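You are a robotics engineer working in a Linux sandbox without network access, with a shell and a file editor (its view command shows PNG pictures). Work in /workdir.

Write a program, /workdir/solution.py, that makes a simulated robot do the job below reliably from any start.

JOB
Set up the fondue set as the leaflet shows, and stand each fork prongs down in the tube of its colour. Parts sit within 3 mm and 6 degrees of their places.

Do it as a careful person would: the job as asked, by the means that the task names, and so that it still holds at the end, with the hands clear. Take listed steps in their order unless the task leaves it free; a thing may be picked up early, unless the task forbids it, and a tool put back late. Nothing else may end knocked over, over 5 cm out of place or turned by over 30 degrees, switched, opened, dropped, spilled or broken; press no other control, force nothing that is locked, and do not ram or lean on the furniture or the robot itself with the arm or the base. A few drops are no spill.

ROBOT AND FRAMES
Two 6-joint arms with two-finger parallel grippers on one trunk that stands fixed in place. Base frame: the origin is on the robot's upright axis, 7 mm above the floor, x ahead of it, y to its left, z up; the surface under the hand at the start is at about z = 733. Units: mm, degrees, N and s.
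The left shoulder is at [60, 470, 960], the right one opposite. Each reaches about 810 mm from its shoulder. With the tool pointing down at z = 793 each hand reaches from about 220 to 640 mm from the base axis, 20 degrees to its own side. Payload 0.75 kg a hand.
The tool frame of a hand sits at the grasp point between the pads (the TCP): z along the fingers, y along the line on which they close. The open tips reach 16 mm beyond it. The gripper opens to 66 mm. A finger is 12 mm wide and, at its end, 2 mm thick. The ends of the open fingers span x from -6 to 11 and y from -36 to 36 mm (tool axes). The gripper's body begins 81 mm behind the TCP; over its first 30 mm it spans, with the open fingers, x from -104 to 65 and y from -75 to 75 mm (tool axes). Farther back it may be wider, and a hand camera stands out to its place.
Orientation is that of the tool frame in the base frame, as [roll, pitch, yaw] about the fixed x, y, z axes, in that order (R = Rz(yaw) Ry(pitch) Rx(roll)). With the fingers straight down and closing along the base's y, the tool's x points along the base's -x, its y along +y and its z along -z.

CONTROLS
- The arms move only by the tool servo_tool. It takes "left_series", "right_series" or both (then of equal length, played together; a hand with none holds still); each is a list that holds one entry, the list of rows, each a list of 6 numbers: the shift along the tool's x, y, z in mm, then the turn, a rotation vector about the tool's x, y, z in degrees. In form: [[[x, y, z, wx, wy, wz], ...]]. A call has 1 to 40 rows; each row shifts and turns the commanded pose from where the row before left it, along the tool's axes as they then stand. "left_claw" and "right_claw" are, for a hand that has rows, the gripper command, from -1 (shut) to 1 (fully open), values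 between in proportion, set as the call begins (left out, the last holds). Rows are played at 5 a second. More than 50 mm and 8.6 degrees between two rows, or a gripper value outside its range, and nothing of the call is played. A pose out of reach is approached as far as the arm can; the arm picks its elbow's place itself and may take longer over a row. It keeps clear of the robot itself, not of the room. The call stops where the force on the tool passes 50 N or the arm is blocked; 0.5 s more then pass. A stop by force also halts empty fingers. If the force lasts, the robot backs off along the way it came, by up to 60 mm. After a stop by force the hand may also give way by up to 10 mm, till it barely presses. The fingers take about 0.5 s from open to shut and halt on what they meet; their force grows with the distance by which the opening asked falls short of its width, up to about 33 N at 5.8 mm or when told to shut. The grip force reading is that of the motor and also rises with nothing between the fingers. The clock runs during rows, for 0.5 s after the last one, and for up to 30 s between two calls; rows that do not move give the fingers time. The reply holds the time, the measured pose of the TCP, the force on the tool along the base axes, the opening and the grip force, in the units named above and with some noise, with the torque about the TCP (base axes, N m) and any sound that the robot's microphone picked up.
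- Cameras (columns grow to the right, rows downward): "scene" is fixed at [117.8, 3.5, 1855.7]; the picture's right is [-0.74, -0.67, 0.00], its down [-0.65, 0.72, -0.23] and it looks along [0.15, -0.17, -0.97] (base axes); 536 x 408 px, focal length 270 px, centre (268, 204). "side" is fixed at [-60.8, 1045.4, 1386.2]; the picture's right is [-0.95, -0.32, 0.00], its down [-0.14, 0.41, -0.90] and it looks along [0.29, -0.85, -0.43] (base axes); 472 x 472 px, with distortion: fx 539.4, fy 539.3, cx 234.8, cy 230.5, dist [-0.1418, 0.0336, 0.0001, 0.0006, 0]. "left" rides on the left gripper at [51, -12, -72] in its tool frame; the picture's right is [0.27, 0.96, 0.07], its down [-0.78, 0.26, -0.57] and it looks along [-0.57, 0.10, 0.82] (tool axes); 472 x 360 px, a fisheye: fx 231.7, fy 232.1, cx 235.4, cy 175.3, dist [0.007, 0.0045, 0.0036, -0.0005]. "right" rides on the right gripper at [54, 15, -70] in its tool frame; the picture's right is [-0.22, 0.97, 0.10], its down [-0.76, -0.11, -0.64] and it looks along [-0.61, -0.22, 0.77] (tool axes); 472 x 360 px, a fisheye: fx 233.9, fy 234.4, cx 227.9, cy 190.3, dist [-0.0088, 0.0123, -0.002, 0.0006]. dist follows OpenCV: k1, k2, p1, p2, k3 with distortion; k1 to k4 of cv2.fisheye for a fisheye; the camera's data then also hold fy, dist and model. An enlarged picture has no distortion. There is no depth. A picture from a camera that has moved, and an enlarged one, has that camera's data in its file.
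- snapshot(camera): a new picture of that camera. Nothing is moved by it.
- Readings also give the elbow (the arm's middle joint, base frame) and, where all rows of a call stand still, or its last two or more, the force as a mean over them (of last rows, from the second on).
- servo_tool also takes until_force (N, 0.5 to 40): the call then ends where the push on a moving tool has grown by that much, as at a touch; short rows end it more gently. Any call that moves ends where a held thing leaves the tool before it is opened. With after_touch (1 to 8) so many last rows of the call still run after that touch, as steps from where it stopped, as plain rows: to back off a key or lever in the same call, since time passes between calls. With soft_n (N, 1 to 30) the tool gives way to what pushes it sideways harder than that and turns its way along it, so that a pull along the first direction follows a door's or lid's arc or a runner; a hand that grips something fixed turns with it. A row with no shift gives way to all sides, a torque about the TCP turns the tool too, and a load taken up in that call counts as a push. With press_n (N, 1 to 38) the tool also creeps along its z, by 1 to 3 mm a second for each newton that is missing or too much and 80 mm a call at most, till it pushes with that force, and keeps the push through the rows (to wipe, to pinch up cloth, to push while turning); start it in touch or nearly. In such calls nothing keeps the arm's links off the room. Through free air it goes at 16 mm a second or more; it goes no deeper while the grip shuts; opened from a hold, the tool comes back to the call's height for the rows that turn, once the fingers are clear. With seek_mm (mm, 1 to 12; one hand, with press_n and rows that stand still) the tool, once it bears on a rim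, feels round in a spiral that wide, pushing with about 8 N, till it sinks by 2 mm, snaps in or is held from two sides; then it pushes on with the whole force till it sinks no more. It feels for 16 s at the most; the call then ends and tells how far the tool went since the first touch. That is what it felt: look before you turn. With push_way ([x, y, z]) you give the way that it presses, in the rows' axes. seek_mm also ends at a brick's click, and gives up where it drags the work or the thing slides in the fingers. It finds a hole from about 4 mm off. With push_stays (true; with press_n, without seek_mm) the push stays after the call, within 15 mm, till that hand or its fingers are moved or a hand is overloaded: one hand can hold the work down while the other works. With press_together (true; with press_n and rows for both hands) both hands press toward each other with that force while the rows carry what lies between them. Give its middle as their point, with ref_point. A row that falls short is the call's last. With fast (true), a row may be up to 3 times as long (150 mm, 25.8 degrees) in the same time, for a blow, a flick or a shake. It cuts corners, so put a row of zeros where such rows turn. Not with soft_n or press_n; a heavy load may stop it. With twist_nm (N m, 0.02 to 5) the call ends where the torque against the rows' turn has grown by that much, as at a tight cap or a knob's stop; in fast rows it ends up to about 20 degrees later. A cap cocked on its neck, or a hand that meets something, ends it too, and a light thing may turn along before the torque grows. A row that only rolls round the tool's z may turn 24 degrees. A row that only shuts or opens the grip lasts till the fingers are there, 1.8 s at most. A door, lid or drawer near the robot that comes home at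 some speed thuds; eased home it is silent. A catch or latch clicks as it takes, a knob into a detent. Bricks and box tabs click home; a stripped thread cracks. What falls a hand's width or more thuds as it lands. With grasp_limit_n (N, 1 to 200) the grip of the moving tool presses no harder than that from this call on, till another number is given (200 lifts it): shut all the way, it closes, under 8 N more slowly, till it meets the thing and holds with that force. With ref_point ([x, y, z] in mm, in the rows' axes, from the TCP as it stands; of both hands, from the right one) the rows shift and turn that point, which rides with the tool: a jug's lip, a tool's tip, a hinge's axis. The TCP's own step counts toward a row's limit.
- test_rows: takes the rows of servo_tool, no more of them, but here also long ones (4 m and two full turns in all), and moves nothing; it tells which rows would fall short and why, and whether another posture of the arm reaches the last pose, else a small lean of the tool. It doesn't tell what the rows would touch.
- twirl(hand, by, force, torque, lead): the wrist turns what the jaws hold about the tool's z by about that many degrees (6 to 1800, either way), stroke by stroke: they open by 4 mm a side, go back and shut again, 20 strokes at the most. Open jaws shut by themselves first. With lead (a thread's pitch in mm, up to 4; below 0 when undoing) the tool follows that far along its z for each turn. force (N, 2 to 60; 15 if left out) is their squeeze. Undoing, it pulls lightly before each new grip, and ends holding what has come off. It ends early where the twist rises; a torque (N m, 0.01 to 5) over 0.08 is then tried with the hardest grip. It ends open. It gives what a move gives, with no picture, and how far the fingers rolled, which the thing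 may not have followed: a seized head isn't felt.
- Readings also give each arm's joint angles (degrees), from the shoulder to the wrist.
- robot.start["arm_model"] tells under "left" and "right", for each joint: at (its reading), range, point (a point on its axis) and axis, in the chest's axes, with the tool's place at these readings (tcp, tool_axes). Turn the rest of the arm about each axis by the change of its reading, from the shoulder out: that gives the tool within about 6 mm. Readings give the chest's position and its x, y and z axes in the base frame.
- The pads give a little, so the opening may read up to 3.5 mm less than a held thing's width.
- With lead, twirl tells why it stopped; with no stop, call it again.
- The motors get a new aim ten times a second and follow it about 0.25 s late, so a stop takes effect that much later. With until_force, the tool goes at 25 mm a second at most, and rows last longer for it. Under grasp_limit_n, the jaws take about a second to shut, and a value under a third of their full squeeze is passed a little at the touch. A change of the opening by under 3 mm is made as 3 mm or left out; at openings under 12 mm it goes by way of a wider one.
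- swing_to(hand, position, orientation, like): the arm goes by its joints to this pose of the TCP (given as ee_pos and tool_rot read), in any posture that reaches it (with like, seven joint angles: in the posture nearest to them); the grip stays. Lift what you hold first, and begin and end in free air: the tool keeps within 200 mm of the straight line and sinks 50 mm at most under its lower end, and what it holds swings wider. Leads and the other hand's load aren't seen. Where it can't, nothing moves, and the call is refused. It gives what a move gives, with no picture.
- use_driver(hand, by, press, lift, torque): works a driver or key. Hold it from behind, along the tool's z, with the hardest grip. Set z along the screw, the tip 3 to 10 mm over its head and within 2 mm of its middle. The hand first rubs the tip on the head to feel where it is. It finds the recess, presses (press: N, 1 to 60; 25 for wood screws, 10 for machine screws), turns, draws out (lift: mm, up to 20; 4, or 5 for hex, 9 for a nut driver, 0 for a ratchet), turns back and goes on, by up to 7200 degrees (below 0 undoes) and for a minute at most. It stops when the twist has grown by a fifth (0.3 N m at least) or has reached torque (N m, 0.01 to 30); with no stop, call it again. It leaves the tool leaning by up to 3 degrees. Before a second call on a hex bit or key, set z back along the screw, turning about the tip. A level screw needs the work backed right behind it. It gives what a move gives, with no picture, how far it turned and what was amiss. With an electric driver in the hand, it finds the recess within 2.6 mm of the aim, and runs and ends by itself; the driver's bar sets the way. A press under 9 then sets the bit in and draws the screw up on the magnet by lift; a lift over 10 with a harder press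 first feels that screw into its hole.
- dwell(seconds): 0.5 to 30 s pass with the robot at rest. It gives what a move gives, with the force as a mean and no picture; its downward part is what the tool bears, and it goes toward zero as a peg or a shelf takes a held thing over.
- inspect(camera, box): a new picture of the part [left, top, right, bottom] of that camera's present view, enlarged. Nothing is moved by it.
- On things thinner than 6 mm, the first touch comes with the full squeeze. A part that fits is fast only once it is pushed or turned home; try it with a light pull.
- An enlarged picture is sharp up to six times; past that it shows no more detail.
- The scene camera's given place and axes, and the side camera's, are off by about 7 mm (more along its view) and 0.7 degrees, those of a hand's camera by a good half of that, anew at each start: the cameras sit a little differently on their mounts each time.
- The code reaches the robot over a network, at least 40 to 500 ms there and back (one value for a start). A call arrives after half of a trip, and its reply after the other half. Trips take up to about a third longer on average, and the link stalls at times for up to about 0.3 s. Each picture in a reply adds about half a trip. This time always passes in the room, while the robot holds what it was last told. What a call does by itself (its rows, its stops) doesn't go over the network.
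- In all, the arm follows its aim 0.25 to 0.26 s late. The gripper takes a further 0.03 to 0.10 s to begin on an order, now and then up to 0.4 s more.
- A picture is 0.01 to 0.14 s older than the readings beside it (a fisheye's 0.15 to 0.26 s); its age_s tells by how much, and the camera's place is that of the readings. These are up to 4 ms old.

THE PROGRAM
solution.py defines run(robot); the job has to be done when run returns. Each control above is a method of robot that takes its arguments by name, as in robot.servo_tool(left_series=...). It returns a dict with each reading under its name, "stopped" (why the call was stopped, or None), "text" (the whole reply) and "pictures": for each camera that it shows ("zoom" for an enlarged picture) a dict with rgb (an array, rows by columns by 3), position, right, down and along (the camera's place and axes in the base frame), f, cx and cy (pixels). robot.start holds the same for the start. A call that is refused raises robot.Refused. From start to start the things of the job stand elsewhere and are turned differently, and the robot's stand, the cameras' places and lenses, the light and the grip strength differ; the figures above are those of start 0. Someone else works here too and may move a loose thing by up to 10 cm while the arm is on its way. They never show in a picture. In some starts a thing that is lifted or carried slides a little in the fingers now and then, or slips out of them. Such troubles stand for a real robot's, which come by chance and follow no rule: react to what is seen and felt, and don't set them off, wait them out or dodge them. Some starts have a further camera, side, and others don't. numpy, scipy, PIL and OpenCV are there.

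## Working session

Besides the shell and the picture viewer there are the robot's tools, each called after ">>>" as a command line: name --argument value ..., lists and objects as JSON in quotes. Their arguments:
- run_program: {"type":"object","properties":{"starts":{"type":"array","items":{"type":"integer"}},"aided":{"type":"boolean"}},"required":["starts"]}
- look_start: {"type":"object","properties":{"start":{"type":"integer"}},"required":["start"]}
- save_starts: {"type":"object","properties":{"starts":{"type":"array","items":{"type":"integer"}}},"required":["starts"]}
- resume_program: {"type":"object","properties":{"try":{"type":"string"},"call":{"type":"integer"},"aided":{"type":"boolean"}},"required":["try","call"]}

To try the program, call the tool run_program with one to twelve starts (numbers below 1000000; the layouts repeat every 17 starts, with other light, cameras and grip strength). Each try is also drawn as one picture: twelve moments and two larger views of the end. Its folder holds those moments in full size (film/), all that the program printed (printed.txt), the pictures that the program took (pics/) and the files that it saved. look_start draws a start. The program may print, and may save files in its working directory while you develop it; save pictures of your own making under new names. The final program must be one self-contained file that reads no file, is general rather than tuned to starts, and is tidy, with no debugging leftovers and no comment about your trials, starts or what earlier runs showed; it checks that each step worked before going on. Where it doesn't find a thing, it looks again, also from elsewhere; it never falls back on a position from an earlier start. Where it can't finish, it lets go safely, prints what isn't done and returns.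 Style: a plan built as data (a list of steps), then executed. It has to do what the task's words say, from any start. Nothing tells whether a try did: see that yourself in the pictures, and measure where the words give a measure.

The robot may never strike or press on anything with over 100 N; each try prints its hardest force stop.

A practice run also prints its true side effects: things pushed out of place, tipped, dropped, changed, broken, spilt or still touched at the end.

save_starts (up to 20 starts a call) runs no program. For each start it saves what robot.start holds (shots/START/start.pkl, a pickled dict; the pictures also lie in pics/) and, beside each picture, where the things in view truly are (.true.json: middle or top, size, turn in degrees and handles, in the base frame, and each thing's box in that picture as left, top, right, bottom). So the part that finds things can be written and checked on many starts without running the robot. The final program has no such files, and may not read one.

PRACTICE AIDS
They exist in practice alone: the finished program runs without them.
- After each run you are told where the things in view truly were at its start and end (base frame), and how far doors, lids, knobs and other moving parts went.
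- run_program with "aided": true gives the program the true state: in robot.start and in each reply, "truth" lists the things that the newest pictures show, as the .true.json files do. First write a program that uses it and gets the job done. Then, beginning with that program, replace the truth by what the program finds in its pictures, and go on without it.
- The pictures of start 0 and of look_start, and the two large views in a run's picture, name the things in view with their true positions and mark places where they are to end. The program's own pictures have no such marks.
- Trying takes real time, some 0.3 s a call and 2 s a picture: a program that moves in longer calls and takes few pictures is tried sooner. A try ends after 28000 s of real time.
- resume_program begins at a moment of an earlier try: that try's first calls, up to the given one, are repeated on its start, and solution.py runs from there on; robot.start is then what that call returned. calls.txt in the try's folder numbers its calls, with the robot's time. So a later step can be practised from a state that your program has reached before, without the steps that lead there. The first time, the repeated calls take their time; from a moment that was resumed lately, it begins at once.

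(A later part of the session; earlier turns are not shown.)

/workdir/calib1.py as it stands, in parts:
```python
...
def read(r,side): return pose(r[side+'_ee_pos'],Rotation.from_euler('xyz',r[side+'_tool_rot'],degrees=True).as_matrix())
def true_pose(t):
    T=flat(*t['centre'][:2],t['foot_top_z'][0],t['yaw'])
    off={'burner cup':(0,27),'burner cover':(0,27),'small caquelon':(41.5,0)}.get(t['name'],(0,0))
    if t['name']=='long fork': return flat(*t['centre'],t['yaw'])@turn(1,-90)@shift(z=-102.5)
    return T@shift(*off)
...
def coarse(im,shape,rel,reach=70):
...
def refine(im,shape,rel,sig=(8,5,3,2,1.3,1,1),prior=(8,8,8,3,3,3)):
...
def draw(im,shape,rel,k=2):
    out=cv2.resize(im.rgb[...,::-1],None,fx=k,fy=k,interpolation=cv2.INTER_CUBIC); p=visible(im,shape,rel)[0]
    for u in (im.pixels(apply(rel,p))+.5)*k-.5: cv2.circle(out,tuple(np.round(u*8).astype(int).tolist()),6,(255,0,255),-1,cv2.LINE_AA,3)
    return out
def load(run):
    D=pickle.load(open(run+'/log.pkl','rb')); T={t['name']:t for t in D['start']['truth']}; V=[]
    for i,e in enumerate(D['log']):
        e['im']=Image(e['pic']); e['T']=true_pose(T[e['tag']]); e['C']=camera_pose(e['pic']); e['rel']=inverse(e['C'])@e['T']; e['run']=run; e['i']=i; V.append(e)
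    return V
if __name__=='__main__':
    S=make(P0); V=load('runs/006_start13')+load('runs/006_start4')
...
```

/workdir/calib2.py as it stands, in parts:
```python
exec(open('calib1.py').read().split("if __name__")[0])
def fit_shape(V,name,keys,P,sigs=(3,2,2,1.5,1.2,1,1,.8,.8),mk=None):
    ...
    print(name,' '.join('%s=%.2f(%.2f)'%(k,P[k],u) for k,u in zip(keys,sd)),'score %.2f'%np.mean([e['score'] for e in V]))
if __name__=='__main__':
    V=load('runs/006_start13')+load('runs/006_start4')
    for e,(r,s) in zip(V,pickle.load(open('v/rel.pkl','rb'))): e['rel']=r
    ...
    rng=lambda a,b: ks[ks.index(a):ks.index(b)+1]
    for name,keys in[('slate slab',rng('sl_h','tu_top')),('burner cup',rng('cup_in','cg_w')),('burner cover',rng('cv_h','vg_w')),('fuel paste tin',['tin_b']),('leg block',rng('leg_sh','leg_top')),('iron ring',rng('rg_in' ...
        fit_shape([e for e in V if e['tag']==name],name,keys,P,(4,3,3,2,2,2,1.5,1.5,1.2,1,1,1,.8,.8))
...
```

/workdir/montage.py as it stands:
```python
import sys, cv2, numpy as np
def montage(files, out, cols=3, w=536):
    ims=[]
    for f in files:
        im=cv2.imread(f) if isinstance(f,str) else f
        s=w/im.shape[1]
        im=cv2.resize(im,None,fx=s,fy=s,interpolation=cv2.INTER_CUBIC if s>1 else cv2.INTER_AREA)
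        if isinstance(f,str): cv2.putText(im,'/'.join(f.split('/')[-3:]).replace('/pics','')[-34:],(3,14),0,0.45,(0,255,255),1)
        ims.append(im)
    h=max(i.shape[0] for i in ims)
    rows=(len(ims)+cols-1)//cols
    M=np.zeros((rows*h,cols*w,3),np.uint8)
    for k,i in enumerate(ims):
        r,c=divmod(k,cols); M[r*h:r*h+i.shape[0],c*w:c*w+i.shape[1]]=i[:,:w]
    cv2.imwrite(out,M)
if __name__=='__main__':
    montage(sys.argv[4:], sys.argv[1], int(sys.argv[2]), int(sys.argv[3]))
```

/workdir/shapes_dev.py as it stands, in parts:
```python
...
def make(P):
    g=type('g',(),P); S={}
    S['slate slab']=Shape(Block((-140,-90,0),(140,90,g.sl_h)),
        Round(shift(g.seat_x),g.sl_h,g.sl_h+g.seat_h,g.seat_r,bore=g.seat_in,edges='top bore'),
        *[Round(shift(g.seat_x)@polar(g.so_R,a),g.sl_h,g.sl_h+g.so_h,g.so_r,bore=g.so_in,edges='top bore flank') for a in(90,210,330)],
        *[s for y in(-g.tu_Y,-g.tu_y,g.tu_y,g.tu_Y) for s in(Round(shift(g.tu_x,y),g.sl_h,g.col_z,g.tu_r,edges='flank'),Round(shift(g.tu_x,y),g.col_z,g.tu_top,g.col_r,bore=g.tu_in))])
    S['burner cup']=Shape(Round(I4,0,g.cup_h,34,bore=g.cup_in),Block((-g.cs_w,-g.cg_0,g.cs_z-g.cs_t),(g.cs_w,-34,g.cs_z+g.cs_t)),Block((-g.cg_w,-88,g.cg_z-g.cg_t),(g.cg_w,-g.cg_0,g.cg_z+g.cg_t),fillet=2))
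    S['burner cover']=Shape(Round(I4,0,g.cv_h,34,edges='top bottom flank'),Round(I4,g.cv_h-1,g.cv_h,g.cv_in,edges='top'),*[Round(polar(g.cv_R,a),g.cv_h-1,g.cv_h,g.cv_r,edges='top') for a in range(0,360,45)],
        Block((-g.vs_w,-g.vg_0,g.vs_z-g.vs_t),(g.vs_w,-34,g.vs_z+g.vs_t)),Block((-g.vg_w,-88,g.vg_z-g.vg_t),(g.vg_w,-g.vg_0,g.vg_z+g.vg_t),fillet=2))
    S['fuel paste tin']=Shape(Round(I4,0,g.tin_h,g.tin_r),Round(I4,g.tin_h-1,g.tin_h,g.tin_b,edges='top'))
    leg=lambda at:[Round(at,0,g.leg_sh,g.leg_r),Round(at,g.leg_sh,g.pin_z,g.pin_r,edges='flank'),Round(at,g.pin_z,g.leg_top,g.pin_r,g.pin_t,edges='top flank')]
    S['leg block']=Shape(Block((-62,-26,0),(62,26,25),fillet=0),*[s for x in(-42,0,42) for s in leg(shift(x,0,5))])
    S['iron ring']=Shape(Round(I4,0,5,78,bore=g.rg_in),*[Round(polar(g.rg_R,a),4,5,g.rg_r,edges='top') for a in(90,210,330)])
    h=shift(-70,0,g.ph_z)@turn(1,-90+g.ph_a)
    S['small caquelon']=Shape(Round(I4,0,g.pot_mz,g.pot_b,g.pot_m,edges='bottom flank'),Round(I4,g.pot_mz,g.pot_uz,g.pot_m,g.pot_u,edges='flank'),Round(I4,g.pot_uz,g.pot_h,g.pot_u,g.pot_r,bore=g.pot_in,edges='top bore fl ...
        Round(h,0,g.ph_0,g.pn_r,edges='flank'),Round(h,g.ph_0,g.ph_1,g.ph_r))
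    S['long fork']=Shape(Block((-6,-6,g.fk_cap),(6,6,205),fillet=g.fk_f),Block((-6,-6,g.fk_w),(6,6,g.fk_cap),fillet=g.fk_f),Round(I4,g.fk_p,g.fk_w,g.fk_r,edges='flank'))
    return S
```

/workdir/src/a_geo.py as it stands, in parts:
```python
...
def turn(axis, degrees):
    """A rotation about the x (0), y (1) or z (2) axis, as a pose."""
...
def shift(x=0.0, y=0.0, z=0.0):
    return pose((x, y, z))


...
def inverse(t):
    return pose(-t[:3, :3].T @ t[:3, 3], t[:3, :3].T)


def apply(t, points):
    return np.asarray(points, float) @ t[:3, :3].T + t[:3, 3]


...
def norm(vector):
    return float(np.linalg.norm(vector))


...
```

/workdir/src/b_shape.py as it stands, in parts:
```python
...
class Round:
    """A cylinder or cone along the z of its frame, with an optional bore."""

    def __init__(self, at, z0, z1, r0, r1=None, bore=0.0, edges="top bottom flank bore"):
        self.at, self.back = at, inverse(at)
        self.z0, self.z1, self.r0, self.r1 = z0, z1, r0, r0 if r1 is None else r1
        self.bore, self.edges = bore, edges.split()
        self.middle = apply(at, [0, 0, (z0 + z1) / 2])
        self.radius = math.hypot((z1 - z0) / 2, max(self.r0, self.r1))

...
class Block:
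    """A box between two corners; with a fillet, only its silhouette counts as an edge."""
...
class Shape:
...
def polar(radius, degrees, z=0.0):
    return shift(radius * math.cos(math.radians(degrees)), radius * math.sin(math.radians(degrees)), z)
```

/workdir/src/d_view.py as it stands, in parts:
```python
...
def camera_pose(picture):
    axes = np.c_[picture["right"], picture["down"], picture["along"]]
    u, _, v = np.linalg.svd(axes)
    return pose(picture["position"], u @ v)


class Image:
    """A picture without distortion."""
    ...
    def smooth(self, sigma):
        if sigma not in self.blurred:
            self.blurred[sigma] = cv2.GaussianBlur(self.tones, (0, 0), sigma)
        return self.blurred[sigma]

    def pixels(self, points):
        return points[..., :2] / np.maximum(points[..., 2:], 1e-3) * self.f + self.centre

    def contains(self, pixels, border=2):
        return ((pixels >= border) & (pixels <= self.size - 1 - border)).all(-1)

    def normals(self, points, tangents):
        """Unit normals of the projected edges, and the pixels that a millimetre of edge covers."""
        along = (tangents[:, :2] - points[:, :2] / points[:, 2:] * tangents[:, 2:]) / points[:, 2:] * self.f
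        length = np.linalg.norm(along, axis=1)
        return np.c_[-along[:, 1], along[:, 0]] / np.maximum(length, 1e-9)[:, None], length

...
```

View /workdir/v/m.png

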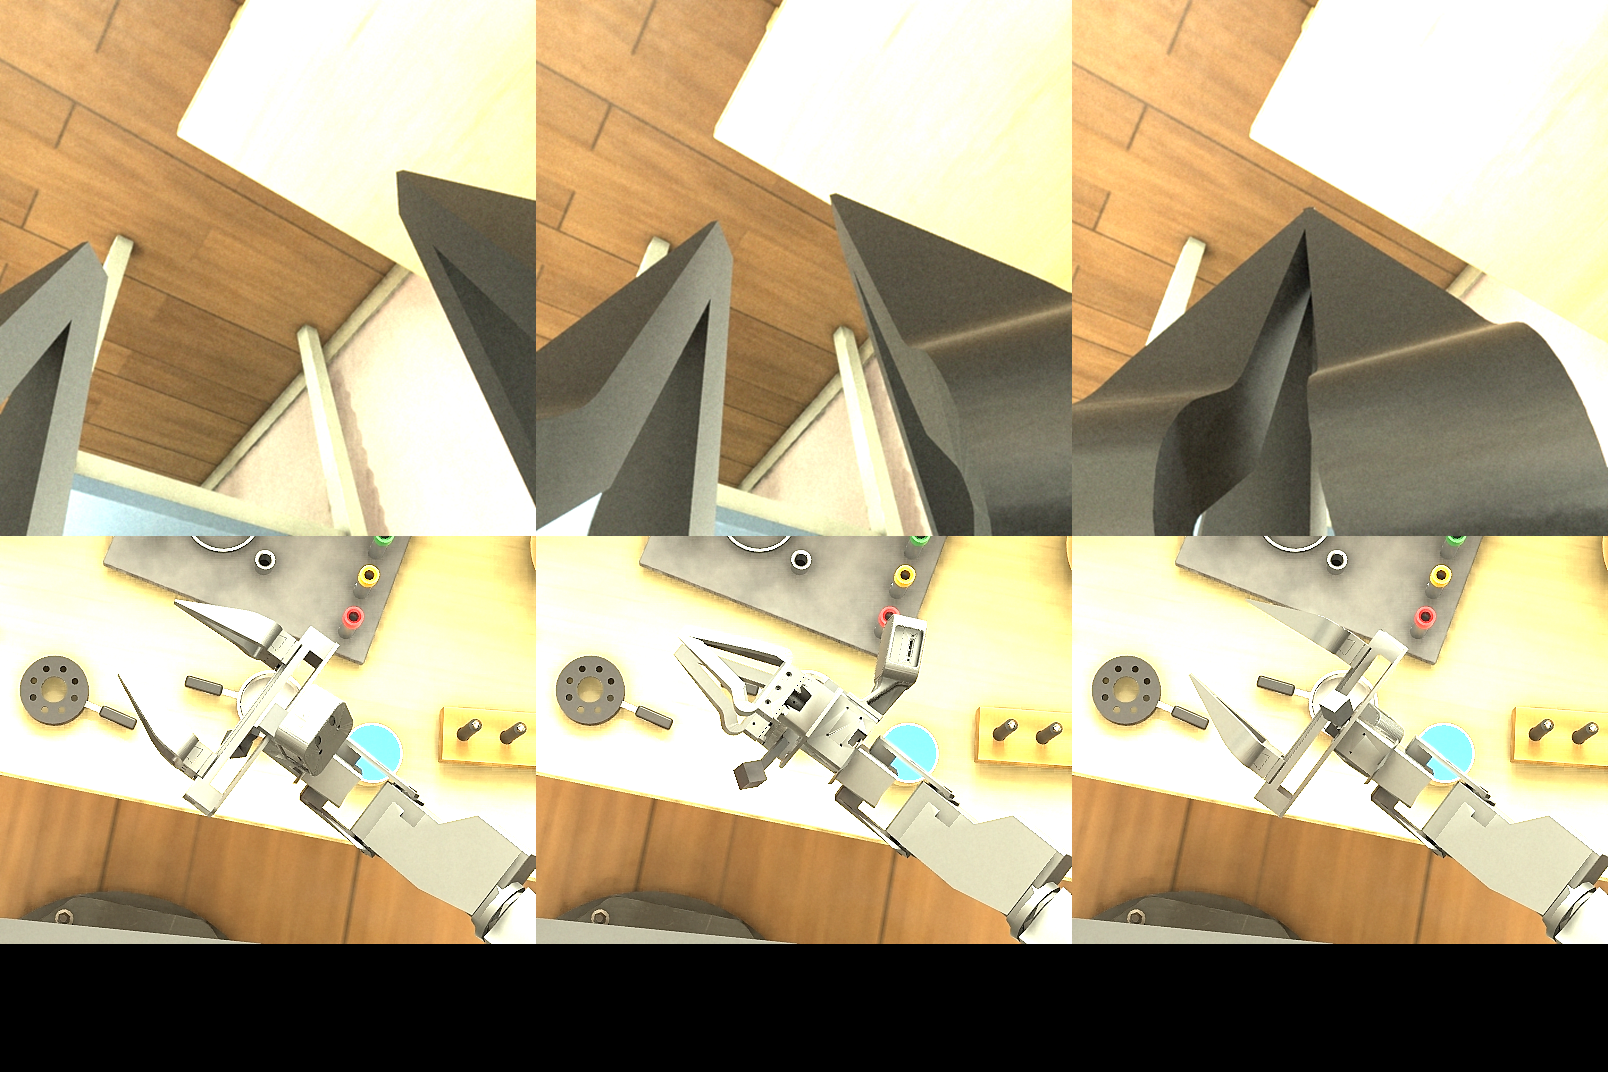

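```bash
cd /workdir; cat > grip0.py <<'EOF'
exec(open('calib1.py').read().split("if __name__")[0])
ims=[]
for run,i,ax,off in[('007_start4',11,0,40),('007_start4',10,1,0),('007_start13',11,0,-40),('007_start13',12,1,10)]:
    e=pickle.load(open(f'runs/{run}/log.pkl','rb'))['log'][i]; p=e['pic']; rel=inverse(camera_pose(p))@read(e['read'],'right')
    print(np.round(inverse(rel)[:3,3]))
    Z,U=np.meshgrid(np.arange(-230,40,1/3),np.arange(-125,95,1/3)); X=np.zeros(Z.shape+(3,)); X[...,2]=Z; X[...,ax]=U; X[...,1-ax]=0
    u=Image(p).pixels(apply(rel,X)).astype('f'); im=cv2.remap(np.ascontiguousarray(p['rgb'][...,::-1]),u,None,cv2.INTER_CUBIC)
    for z in range(-220,40,20):
        cv2.putText(im,str(z),((z+230)*3-12,12),0,.4,(0,0,255))
        for v in range(-120,95,20): cv2.circle(im,((z+230)*3,(v+125)*3),1,(0,0,255),-1)
    for v in range(-120,95,20): cv2.putText(im,str(v),(0,(v+125)*3),0,.4,(0,0,255))
    ims.append(im)
montage(ims,'v/m.png',2,810)
EOF
python3 grip0.py
```

```text
[ 51. 717. -34.]
[-715.   55.  -29.]
[ 149. 1090. -136.]
[1091.  138. -135.]
```

View /workdir/v/m.png

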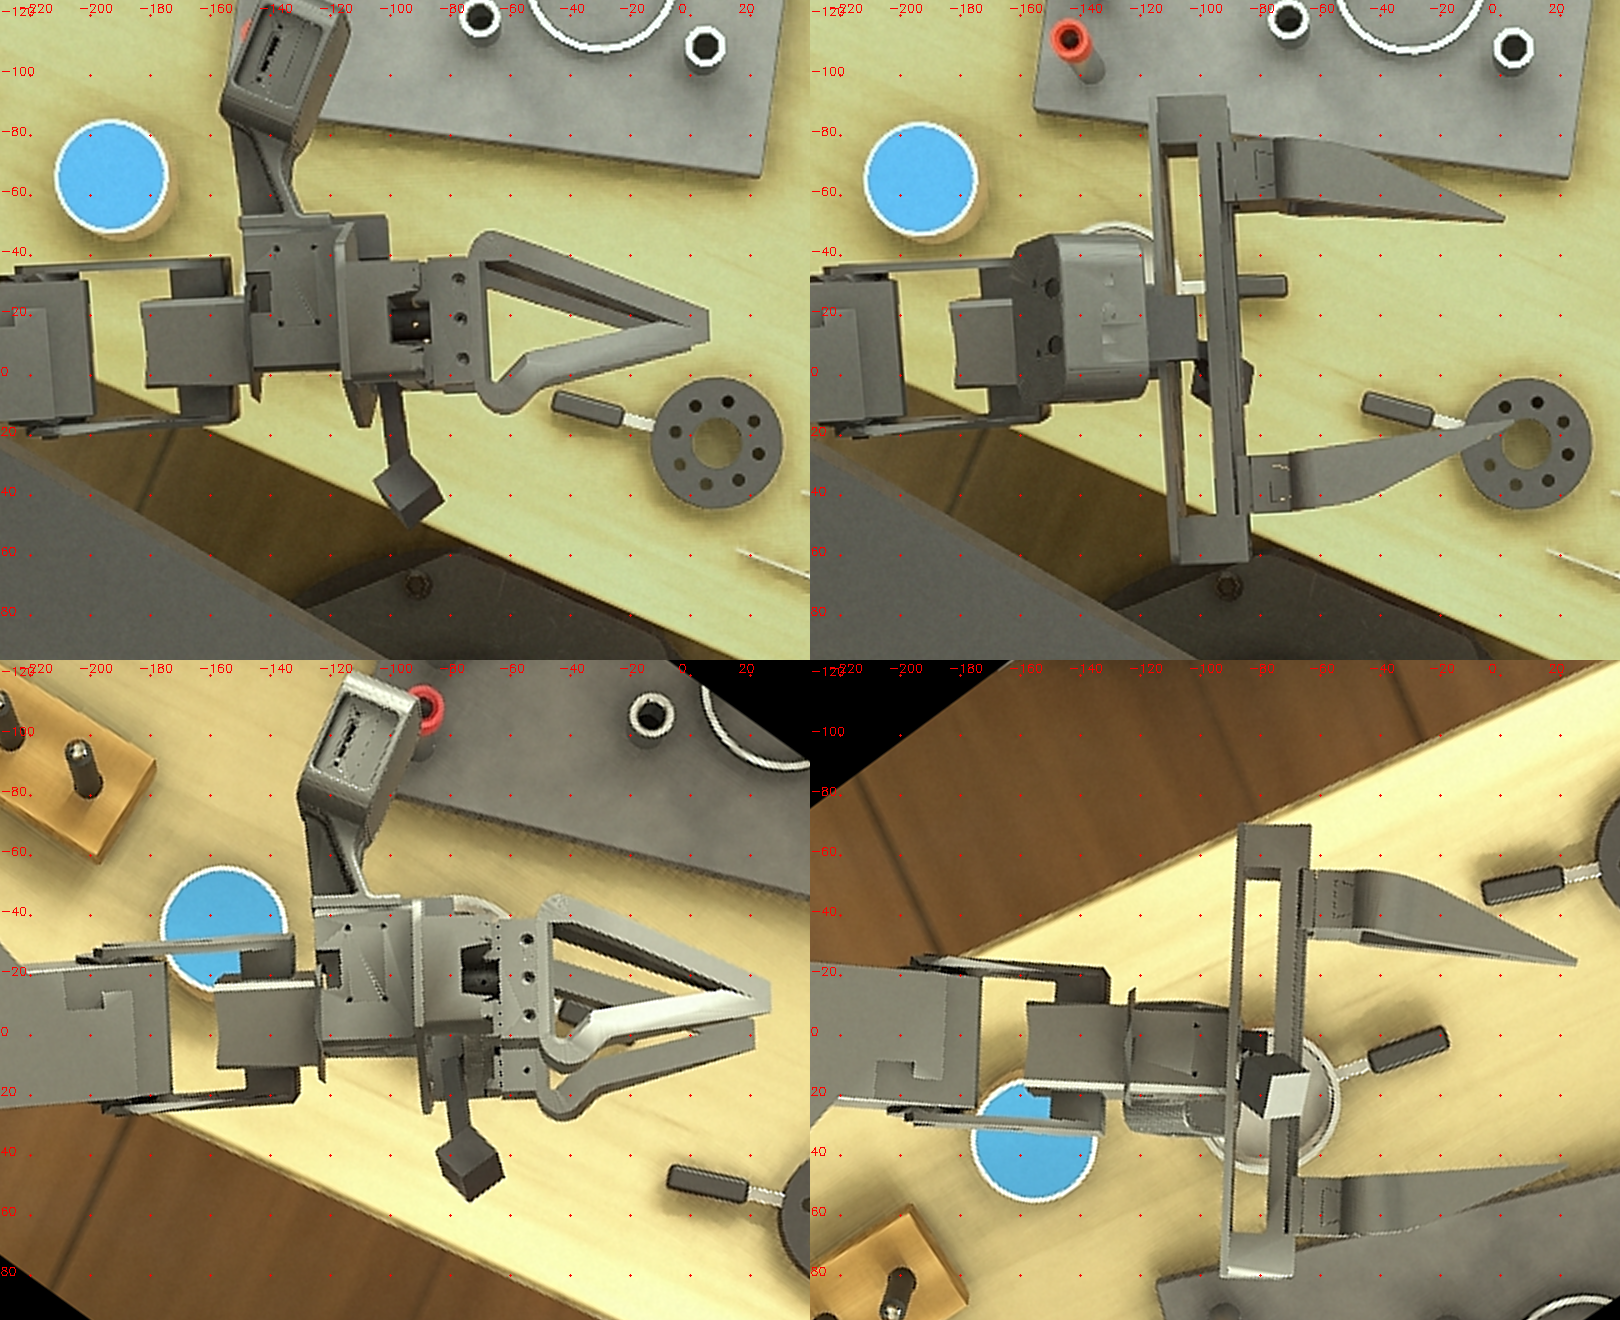

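```bash
cd /workdir; python3 - <<'EOF'
import pickle,cv2,numpy as np
from montage import montage
L=pickle.load(open('runs/007_start4/log.pkl','rb'))['log']
M=pickle.load(open('runs/007_start13/log.pkl','rb'))['log']
print([(i,e['tag'][:8]) for i,e in enumerate(L)][12:])
im=lambda L,i:cv2.convertScaleAbs(np.ascontiguousarray(L[i]['pic']['rgb'][...,::-1]),alpha=1.15)
montage([im(L,i) for i in (14,18,22,26,29,33)]+[im(M,i) for i in (23,34,36,39,40,41)],'v/m.png',4,420)
EOF
```

```text
[(12, 'gripper'), (13, 'gripper'), (14, 'slate sl'), (15, 'slate sl'), (16, 'slate sl'), (17, 'slate sl'), (18, 'slate sl'), (19, 'slate sl'), (20, 'slate sl'), (21, 'burner c'), (22, 'burner c'), (23, 'burner c'), (24, 'burner c'), (25, 'fuel pas'), (26, 'leg bloc'), (27, 'leg bloc'), (28, 'small ca'), (29, 'small ca'), (30, 'small ca'), (31, 'small ca'), (32, 'burner c'), (33, 'burner c'), (34, 'burner c'), (35, 'burner c'), (36, 'long for'), (37, 'long for'), (38, 'long for'), (39, 'long for'), (40, 'long for'), (41, 'long for'), (42, 'iron rin'), (43, 'iron rin')]
```

View /workdir/v/m.png

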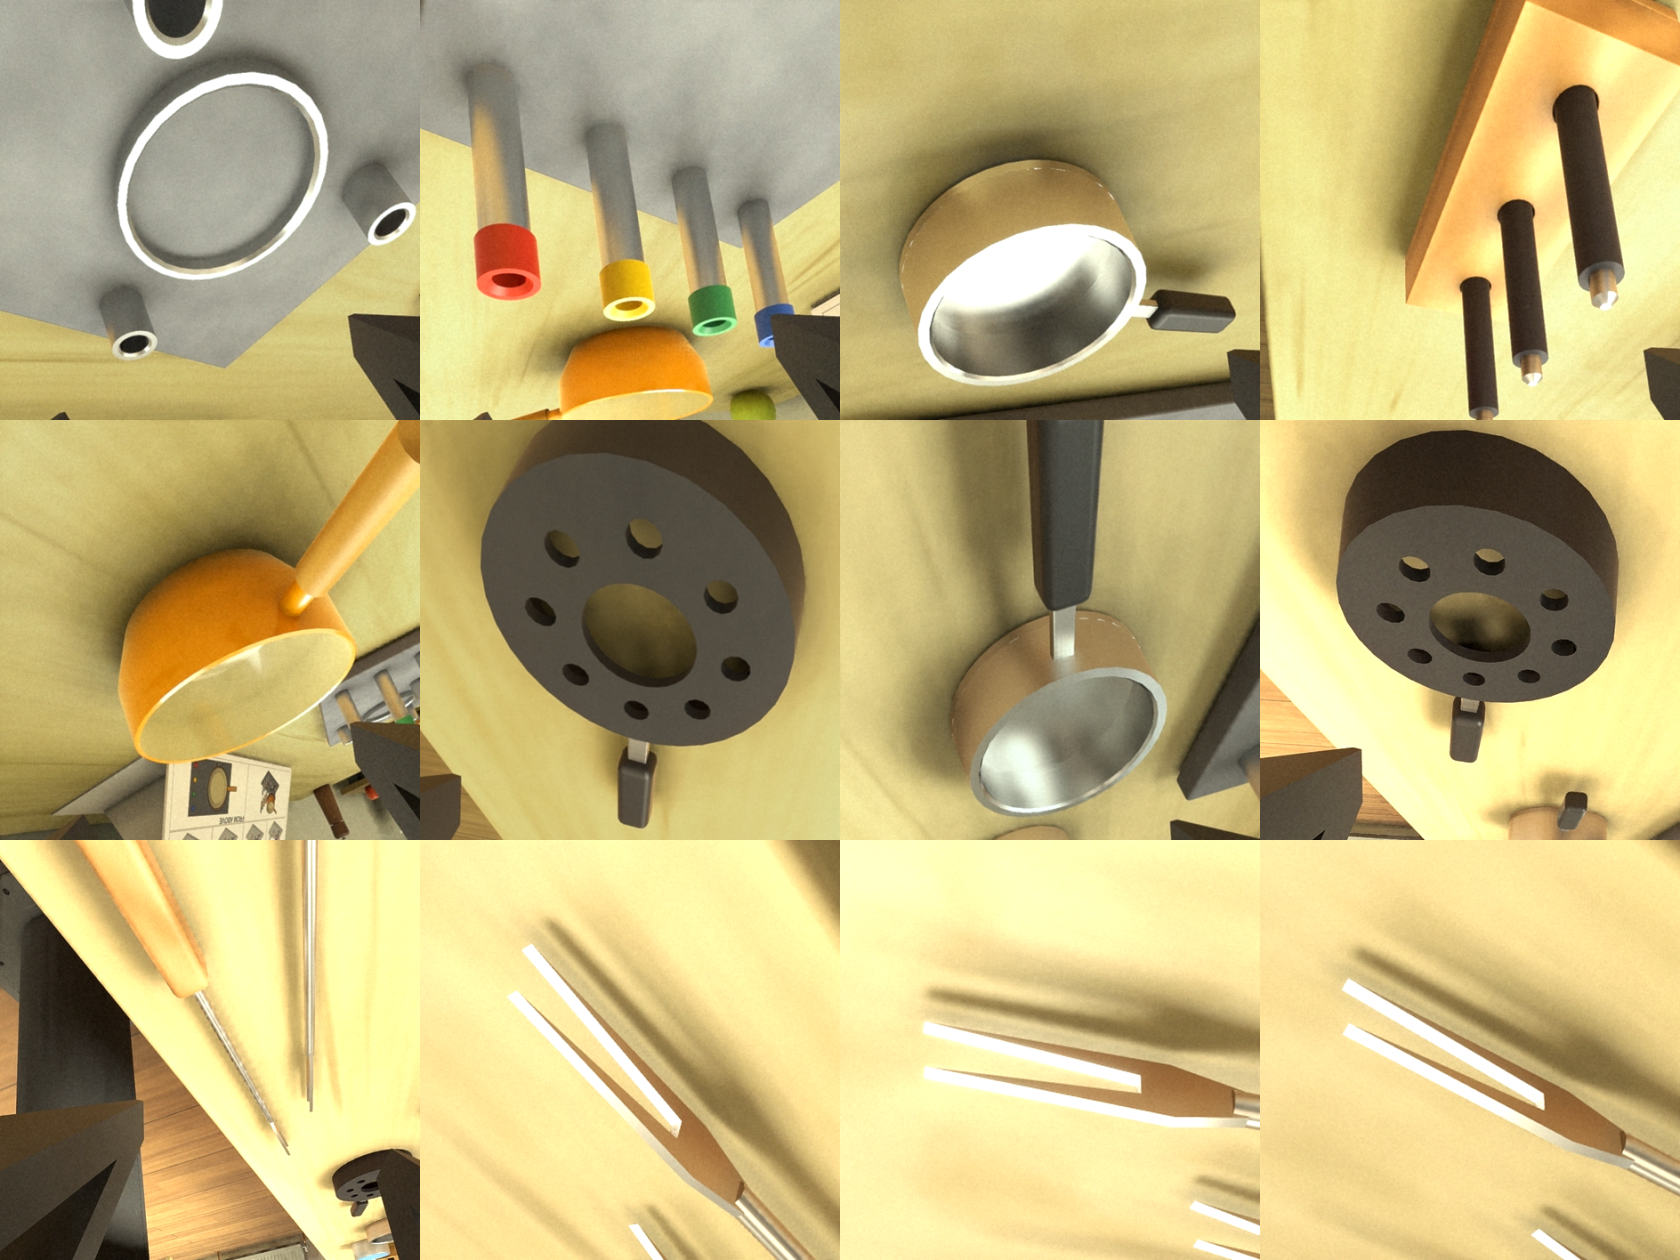

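```bash
cd /workdir; cat > calib3.py <<'EOF'
exec(open('calib2.py').read().split("if __name__")[0])
def loadall():
    V=load('runs/006_start13')+load('runs/006_start4')
    for run in('runs/007_start13','runs/007_start4'):
        D=pickle.load(open(run+'/log.pkl','rb')); T={t['name']:t for t in D['start']['truth']}
        for i,e in enumerate(D['log']):
            if e['tag'] in T:
                e['im']=Image(e['pic']); e['T']=true_pose(T[e['tag']]); e['C']=camera_pose(e['pic']); e['rel']=inverse(e['C'])@e['T']; e['run']=run; e['i']=i; V.append(e)
    return V
def rzmap(V,name,centres,rs,zs):
    acc=np.zeros((len(zs),len(rs))); cnt=acc.copy()+1e-6
    R,Z=np.meshgrid(rs,zs)
    for e in V:
        if e['tag']!=name or e['score']<.45: continue
        im=e['im']; rel=e['rel']; s=im.smooth(.7); gx,gy=cv2.Scharr(s,-1,1,0,scale=1/32),cv2.Scharr(s,-1,0,1,scale=1/32)
        for c in centres:
            res=im.f/apply(rel,c[:3,3])[2]
            if res<1.5: continue
            for a in np.radians(np.arange(0,360,7.5)):
                q=apply(rel@c,np.stack([R*np.cos(a),R*np.sin(a),Z],-1)); u=im.pixels(q).astype('f'); ok=im.contains(u)
                n,_=im.normals(q.reshape(-1,3),np.tile((rel@c)[:3,:3]@[-np.sin(a),np.cos(a),0],(R.size,1))); n=n.reshape(R.shape+(2,))
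                X,Y=cv2.remap(gx,u,None,1),cv2.remap(gy,u,None,1)
                g=np.maximum(np.linalg.norm(X*n[...,:1]+Y*n[...,1:],axis=2)-2*np.linalg.norm(X*n[...,1:]-Y*n[...,:1],axis=2),0)
                acc+=ok*g/(g+.08)*res; cnt+=ok*res
    m=acc/cnt; pk=(m==cv2.dilate(m,np.ones((9,9))))&(m>.35*m.max())
    print(name,[(round(rs[j],2),round(zs[i],2),round(m[i,j],2)) for i,j in sorted(zip(*np.nonzero(pk)),key=lambda t:-m[t])[:8]])
    out=cv2.applyColorMap((m[::-1]/m.max()*255).astype('u1'),cv2.COLORMAP_INFERNO); k=400/max(out.shape[:2]); out=cv2.resize(out,None,fx=k,fy=k)
    o=np.zeros((400,400,3),'u1'); o[:out.shape[0],:out.shape[1]]=out; cv2.putText(o,'%s r%g..%g z%g..%g'%(name,rs[0],round(rs[-1]),zs[0],round(zs[-1])),(2,395),0,.45,(255,255,255))
    return o
np.set_printoptions(legacy='1.25')
if __name__=='__main__':
    V=loadall(); P=dict(P0)
    P.update(sl_h=15,seat_x=-45,seat_r=38,seat_in=35.4,seat_h=6,so_R=66,so_r=10,so_in=6.3,so_h=25,tu_y=22,tu_Y=66,tu_r=7.8,tu_in=6.9,col_r=9.2,cup_in=31,cs_z=15,cs_t=1,cg_z=15,cg_t=4,cg_w=5.8,cv_h=15,cv_r=3.3,vs_z=11,vs_t=1,vg_z=11,vg_t=4,vg_w=5.8,pin_r=3.4,pin_z=86.5,rg_in=50,pot_in=69,pot_b=54,pot_m=67,pot_u=70,ph_z=48,ph_1=82,pot_h=62)
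    S=make(P)
    for e in V:
        sh=S[e['tag']]; e['rel'],c=coarse(e['im'],sh,e['rel'],130); e['rel'],e['score']=refine(e['im'],sh,e['rel'],(8,5,3,2,1.5,1.2,1,1,.8,.8))
    pickle.dump((P,[(e['rel'],e['score']) for e in V]),open('v/P.pkl','wb'))
    A=lambda a,b,s=.1: np.arange(a,b,s)
    ims=[rzmap(V,'slate slab',[shift(-45)],A(30,43),A(12,25)),rzmap(V,'slate slab',[shift(-45)@polar(66,a) for a in(90,210,330)],A(2,14),A(33,45)),
     rzmap(V,'slate slab',[shift(112,y) for y in(-66,-22,22,66)],A(2,14),A(70,92)),rzmap(V,'burner cup',[I4],A(24,38),A(-3,26)),rzmap(V,'burner cover',[I4],A(10,38),A(-3,20)),
     rzmap(V,'leg block',[shift(x,0,5) for x in(-42,0,42)],A(.5,9),A(75,93)),rzmap(V,'small caquelon',[I4],A(40,78,.2),A(-5,70,.2)),rzmap(V,'fuel paste tin',[I4],A(22,34),A(-3,32))]
    montage(ims,'v/m.png',4,400)
EOF
time python3 calib3.py
```

```text
Traceback (most recent call last):
  File "/workdir/calib3.py", line 1, in <module>
    exec(open('calib2.py').read().split("if __name__")[0])
    ~~~~^^^^^^^^^^^^^^^^^^^^^^^^^^^^^^^^^^^^^^^^^^^^^^^^^^
  File "<string>", line 1
    exec(open('calib1.py').read().split("
                                        ^
SyntaxError: unterminated string literal (detected at line 1)

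real	0m0.031s
user	0m0.027s
sys	0m0.004s
```

View /workdir/v/m.png

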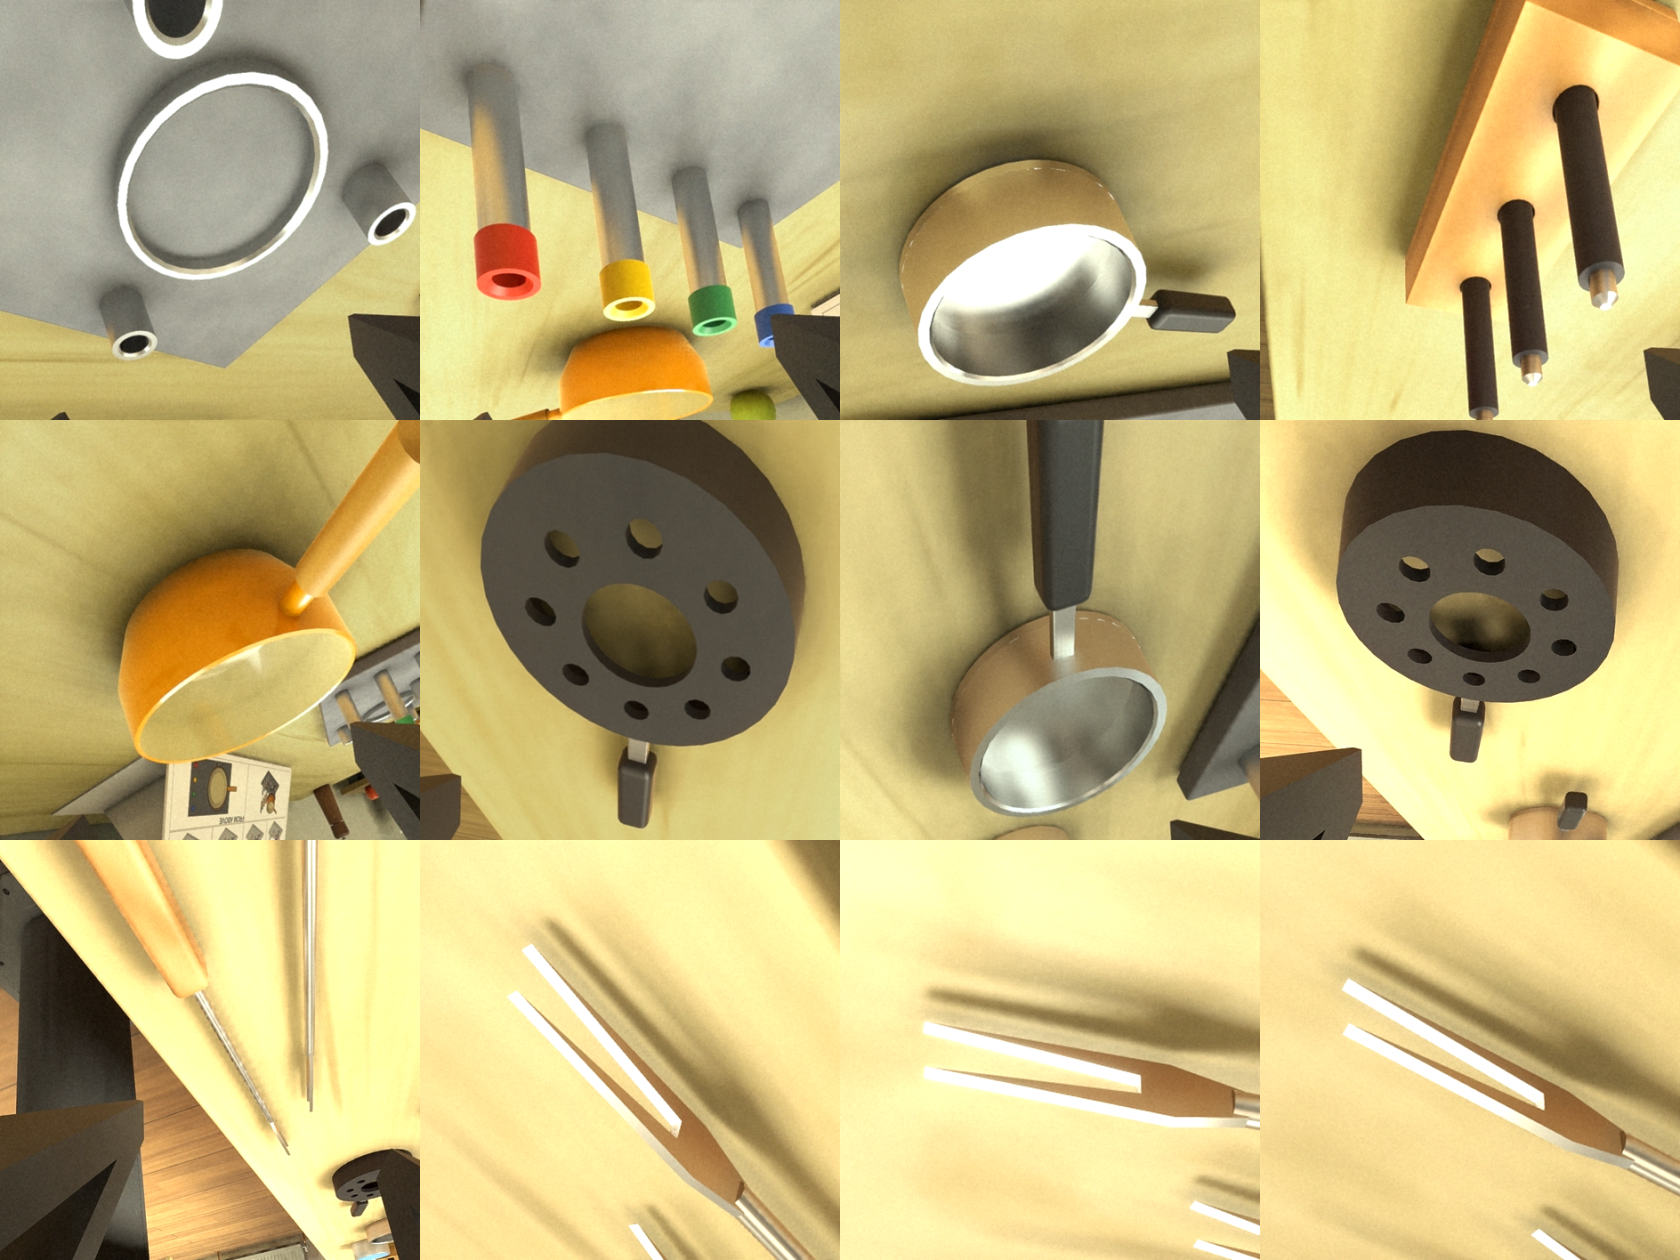

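```bash
cd /workdir; sed -i '1s/.*/from calib1 import */' calib2.py; sed -i '1s/.*/from calib2 import */' calib3.py; time python3 calib3.py
```

```text
Traceback (most recent call last):
  File "/workdir/calib3.py", line 36, in <module>
    sh=S[e['tag']]; e['rel'],c=coarse(e['im'],sh,e['rel'],130); e['rel'],e['score']=refine(e['im'],sh,e['rel'],(8,5,3,2,1.5,1.2,1,1,.8,.8))
                                                                                    ~~~~~~^^^^^^^^^^^^^^^^^^^^^^^^^^^^^^^^^^^^^^^^^^^^^^^^^
  File "/workdir/calib1.py", line 29, in refine
    d,st=im.edges_across(im.pixels(q),n,2.5*s+1,1.5 if s>4 else .8)
         ~~~~~~~~~~~~~~~^^^^^^^^^^^^^^^^^^^^^^^^^^^^^^^^^^^^^^^^^^^
  File "<string>", line 48, in edges_across
cv2.error: OpenCV(4.12.0) /io/opencv/modules/imgproc/src/imgwarp.cpp:1703: error: (-215:Assertion failed) !_map1.empty() in function 'remap'


real	0m27.673s
user	0m25.315s
sys	0m1.647s
```

```bash
cd /workdir; sed -i "s/if e\['tag'\] in T:/if e['tag'] in T and e['pic']['f']<1000:/" calib3.py; time python3 calib3.py
```

```text
slate slab [(39.2, 23.0, 0.74), (35.1, 21.0, 0.7), (36.3, 23.1, 0.62), (36.7, 19.3, 0.54), (37.1, 24.8, 0.5), (39.5, 17.0, 0.35), (32.5, 16.8, 0.35), (40.4, 16.2, 0.35)]
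slate slab [(6.2, 39.1, 0.79), (9.9, 40.0, 0.68), (7.4, 40.1, 0.62)]
slate slab [(4.7, 85.2, 0.68), (9.2, 86.9, 0.6), (6.9, 86.9, 0.57), (9.1, 72.9, 0.38)]
burner cup [(34.0, 22.0, 0.66), (31.1, 22.0, 0.61), (30.0, 21.1, 0.52), (31.0, 20.4, 0.47), (34.3, 18.2, 0.29), (34.1, 1.1, 0.26)]
burner cover [(34.0, 15.0, 0.72), (13.0, 15.0, 0.67), (12.8, 12.2, 0.3), (34.1, 0.1, 0.3)]
leg block [(6.0, 80.1, 0.51), (3.4, 87.0, 0.49), (1.3, 89.2, 0.49), (3.4, 80.1, 0.23)]
small caquelon [(69.0, 62.0, 0.54), (72.0, 62.0, 0.51), (70.6, 63.4, 0.45)]
fuel paste tin [(29.5, 27.9, 0.76), (27.3, 28.0, 0.75), (29.3, 29.4, 0.64), (27.5, 26.4, 0.62), (30.0, 18.3, 0.4)]
real	1m28.036s
user	1m23.780s
sys	0m1.758s
```

View /workdir/v/m.png

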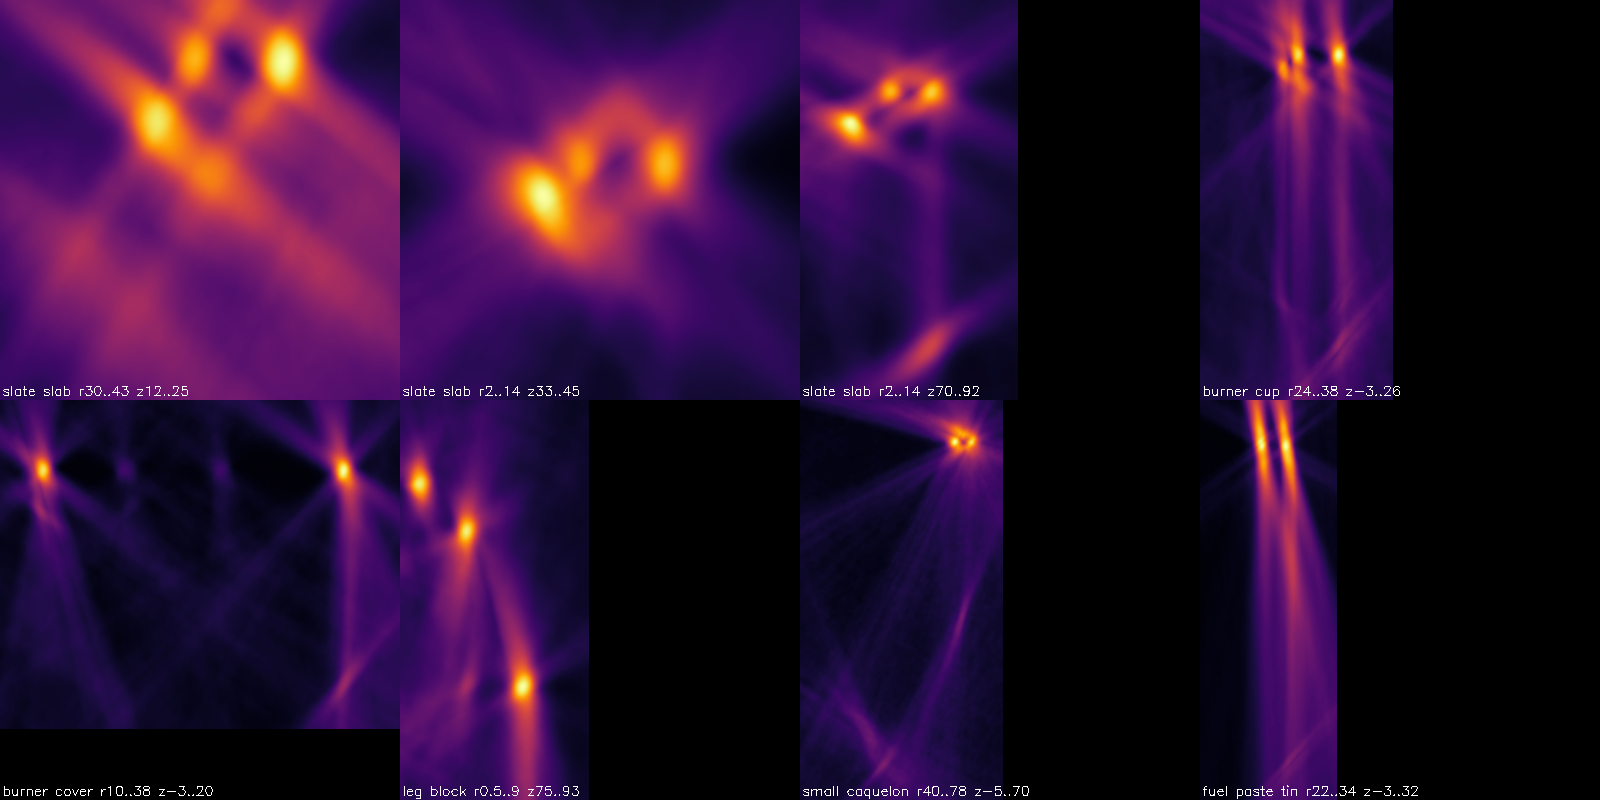

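```bash
cd /workdir; cat > calib4.py <<'EOF'
from calib3 import *
Q0=dict(seat_x=-45,so_R=66,tu_x=112,tu_y=22,tu_Y=66,tu_r=7.8,sl_h=15,
 cs_z=15,cs_t=1.5,cs_w=3,cg_0=50,cg_1=88,cg_z=15,cg_t=4.5,cg_w=6,cf=2,
 vs_z=10,vs_t=1.5,vs_w=3,vg_0=50,vg_1=88,vg_z=10,vg_t=4.5,vg_w=6,vf=2,
 pot_h=62,r0=55,z0=0,r1=66,z1=24,r2=71,z2=50,ph_z=49,ph_a=6,ph_r=9,ph_0=20,ph_1=83,pn_r=5.6,bl_f=0.5,fk_cap=180,fk_w=125,fk_f=2,fk_h=6)
def mk(P):
    g=type('g',(),P); S={}
    S['slate slab']=Shape(Block((-140,-90,0),(140,90,g.sl_h)),
        Round(shift(g.seat_x),15,21.3,39,bore=35,edges='bore'),Round(shift(g.seat_x),21.3,23,39,bore=36.5,edges='top bore'),
        *[s for a in(90,210,330) for at in[shift(g.seat_x)@polar(g.so_R,a)] for s in(Round(at,15,38.9,10,bore=6.3,edges='bore flank'),Round(at,38.9,40,10,bore=7.5,edges='top bore'))],
        *[s for y in(-g.tu_Y,-g.tu_y,g.tu_y,g.tu_Y) for at in[shift(g.tu_x,y)] for s in(Round(at,15,73,g.tu_r,edges='flank'),Round(at,73,85,9.2,bore=4.8,edges='bottom flank bore'),Round(at,85,87,9.2,bore=7,edges='top bore'))])
    S['burner cup']=Shape(Round(I4,1,22,34,bore=31.1),Block((-g.cs_w,-g.cg_0,g.cs_z-g.cs_t),(g.cs_w,-34,g.cs_z+g.cs_t),fillet=.01),Block((-g.cg_w,-g.cg_1,g.cg_z-g.cg_t),(g.cg_w,-g.cg_0,g.cg_z+g.cg_t),fillet=g.cf))
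    S['burner cover']=Shape(Round(I4,0,15,34),Round(I4,14,15,13,edges='top'),*[Round(polar(22,a),14,15,3.35,edges='top') for a in range(0,360,45)],
        Block((-g.vs_w,-g.vg_0,g.vs_z-g.vs_t),(g.vs_w,-34,g.vs_z+g.vs_t),fillet=.01),Block((-g.vg_w,-g.vg_1,g.vg_z-g.vg_t),(g.vg_w,-g.vg_0,g.vg_z+g.vg_t),fillet=g.vf))
    h=shift(-70,0,g.ph_z)@turn(1,-90+g.ph_a)
    S['small caquelon']=Shape(Round(I4,g.z0,g.z1,g.r0,g.r1,edges='bottom flank top'),Round(I4,g.z1,g.z2,g.r1,g.r2,edges='flank'),Round(I4,g.z2,62,g.r2,72,bore=69,edges='top bore flank'),
        Round(h,0,g.ph_0,g.pn_r,edges='flank'),Round(h,g.ph_0,g.ph_1,g.ph_r))
    S['long fork']=Shape(Block((-g.fk_h,-g.fk_h,g.fk_cap),(g.fk_h,g.fk_h,205),fillet=g.fk_f),Block((-6,-6,g.fk_w),(6,6,g.fk_cap),fillet=g.fk_f),Round(I4,40,g.fk_w,2,edges='flank'))
    return S
if __name__=='__main__':
    V=loadall()
    for e,(r,s) in zip(V,pickle.load(open('v/P.pkl','rb'))[1]): e['rel']=r; e['score']=s
    P=dict(Q0); ks=list(P); rng=lambda a,b: ks[ks.index(a):ks.index(b)+1]
    for name,keys in[('slate slab',rng('seat_x','sl_h')),('burner cup',['cs_z','cs_w']+rng('cg_0','cg_w')),('burner cover',['vs_z','vs_w']+rng('vg_0','vg_w')),('small caquelon',rng('r0','r2')+rng('ph_z','pn_r')),('long fork',['fk_cap','fk_w','fk_h'])]:
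        fit_shape([e for e in V if e['tag']==name and e['score']>.42],name,keys,P,(3,2,2,1.5,1.5,1.2,1,1,1,1,.8,.8,.8) if name!='slate slab' else (1.2,1,1,.8,.8,.7,.7),mk)
    pickle.dump((P,[(e['rel'],e['score']) for e in V]),open('v/Q.pkl','wb'))
    S=mk(P); ims=[draw(e['im'],S[e['tag']],e['rel']) for e in V if '007' in e['run'] and e['tag']=='small caquelon'][2:8]
    D=pickle.load(open('runs/007_start13/log.pkl','rb')); t=[t for t in D['start']['truth'] if t['name']=='long fork'][-1]
    for i in(39,40,41):
        e=D['log'][i]; rel=inverse(camera_pose(e['pic']))@true_pose(t); Z,X=np.meshgrid(np.arange(-12,58,.14),np.arange(-20,20,.14))
        im=cv2.remap(np.ascontiguousarray(e['pic']['rgb'][...,::-1]),Image(e['pic']).pixels(apply(rel,np.stack([X,0*X,Z],-1))).astype('f'),None,2)
        for z in range(-10,58,5):
            for x in range(-20,20,5): cv2.circle(im,(round((z+12)/.14),round((x+20)/.14)),1,(0,0,255),-1)
        ims.append(im)
    montage(ims,'v/m.png',3,500)
EOF
time python3 calib4.py
```

```text
slate slab seat_x=-45.48(0.01) so_R=66.32(0.01) tu_x=112.15(0.02) tu_y=22.12(0.01) tu_Y=66.37(0.01) tu_r=7.77(0.01) sl_h=15.32(0.01) score 0.64
burner cup cs_z=14.29(0.04) cs_w=2.76(0.02) cg_0=50.35(0.04) cg_1=87.97(0.06) cg_z=14.36(0.05) cg_t=5.12(0.02) cg_w=5.69(0.02) score 0.74
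burner cover vs_z=9.44(0.03) vs_w=2.77(0.02) vg_0=50.37(0.03) vg_1=88.07(0.03) vg_z=9.50(0.04) vg_t=5.20(0.02) vg_w=5.60(0.02) score 0.82
small caquelon r0=55.80(0.07) z0=-0.05(0.08) r1=69.93(0.03) z1=27.90(0.07) r2=70.38(0.06) ph_z=48.19(0.05) ph_a=5.86(0.05) ph_r=8.56(0.01) ph_0=19.70(0.05) ph_1=78.55(0.05) pn_r=5.46(0.03) score 0.63
long fork fk_cap=178.41(0.21) fk_w=118.40(0.46) fk_h=6.09(0.04) score 0.58
real	0m19.120s
user	0m18.234s
sys	0m0.752s
```

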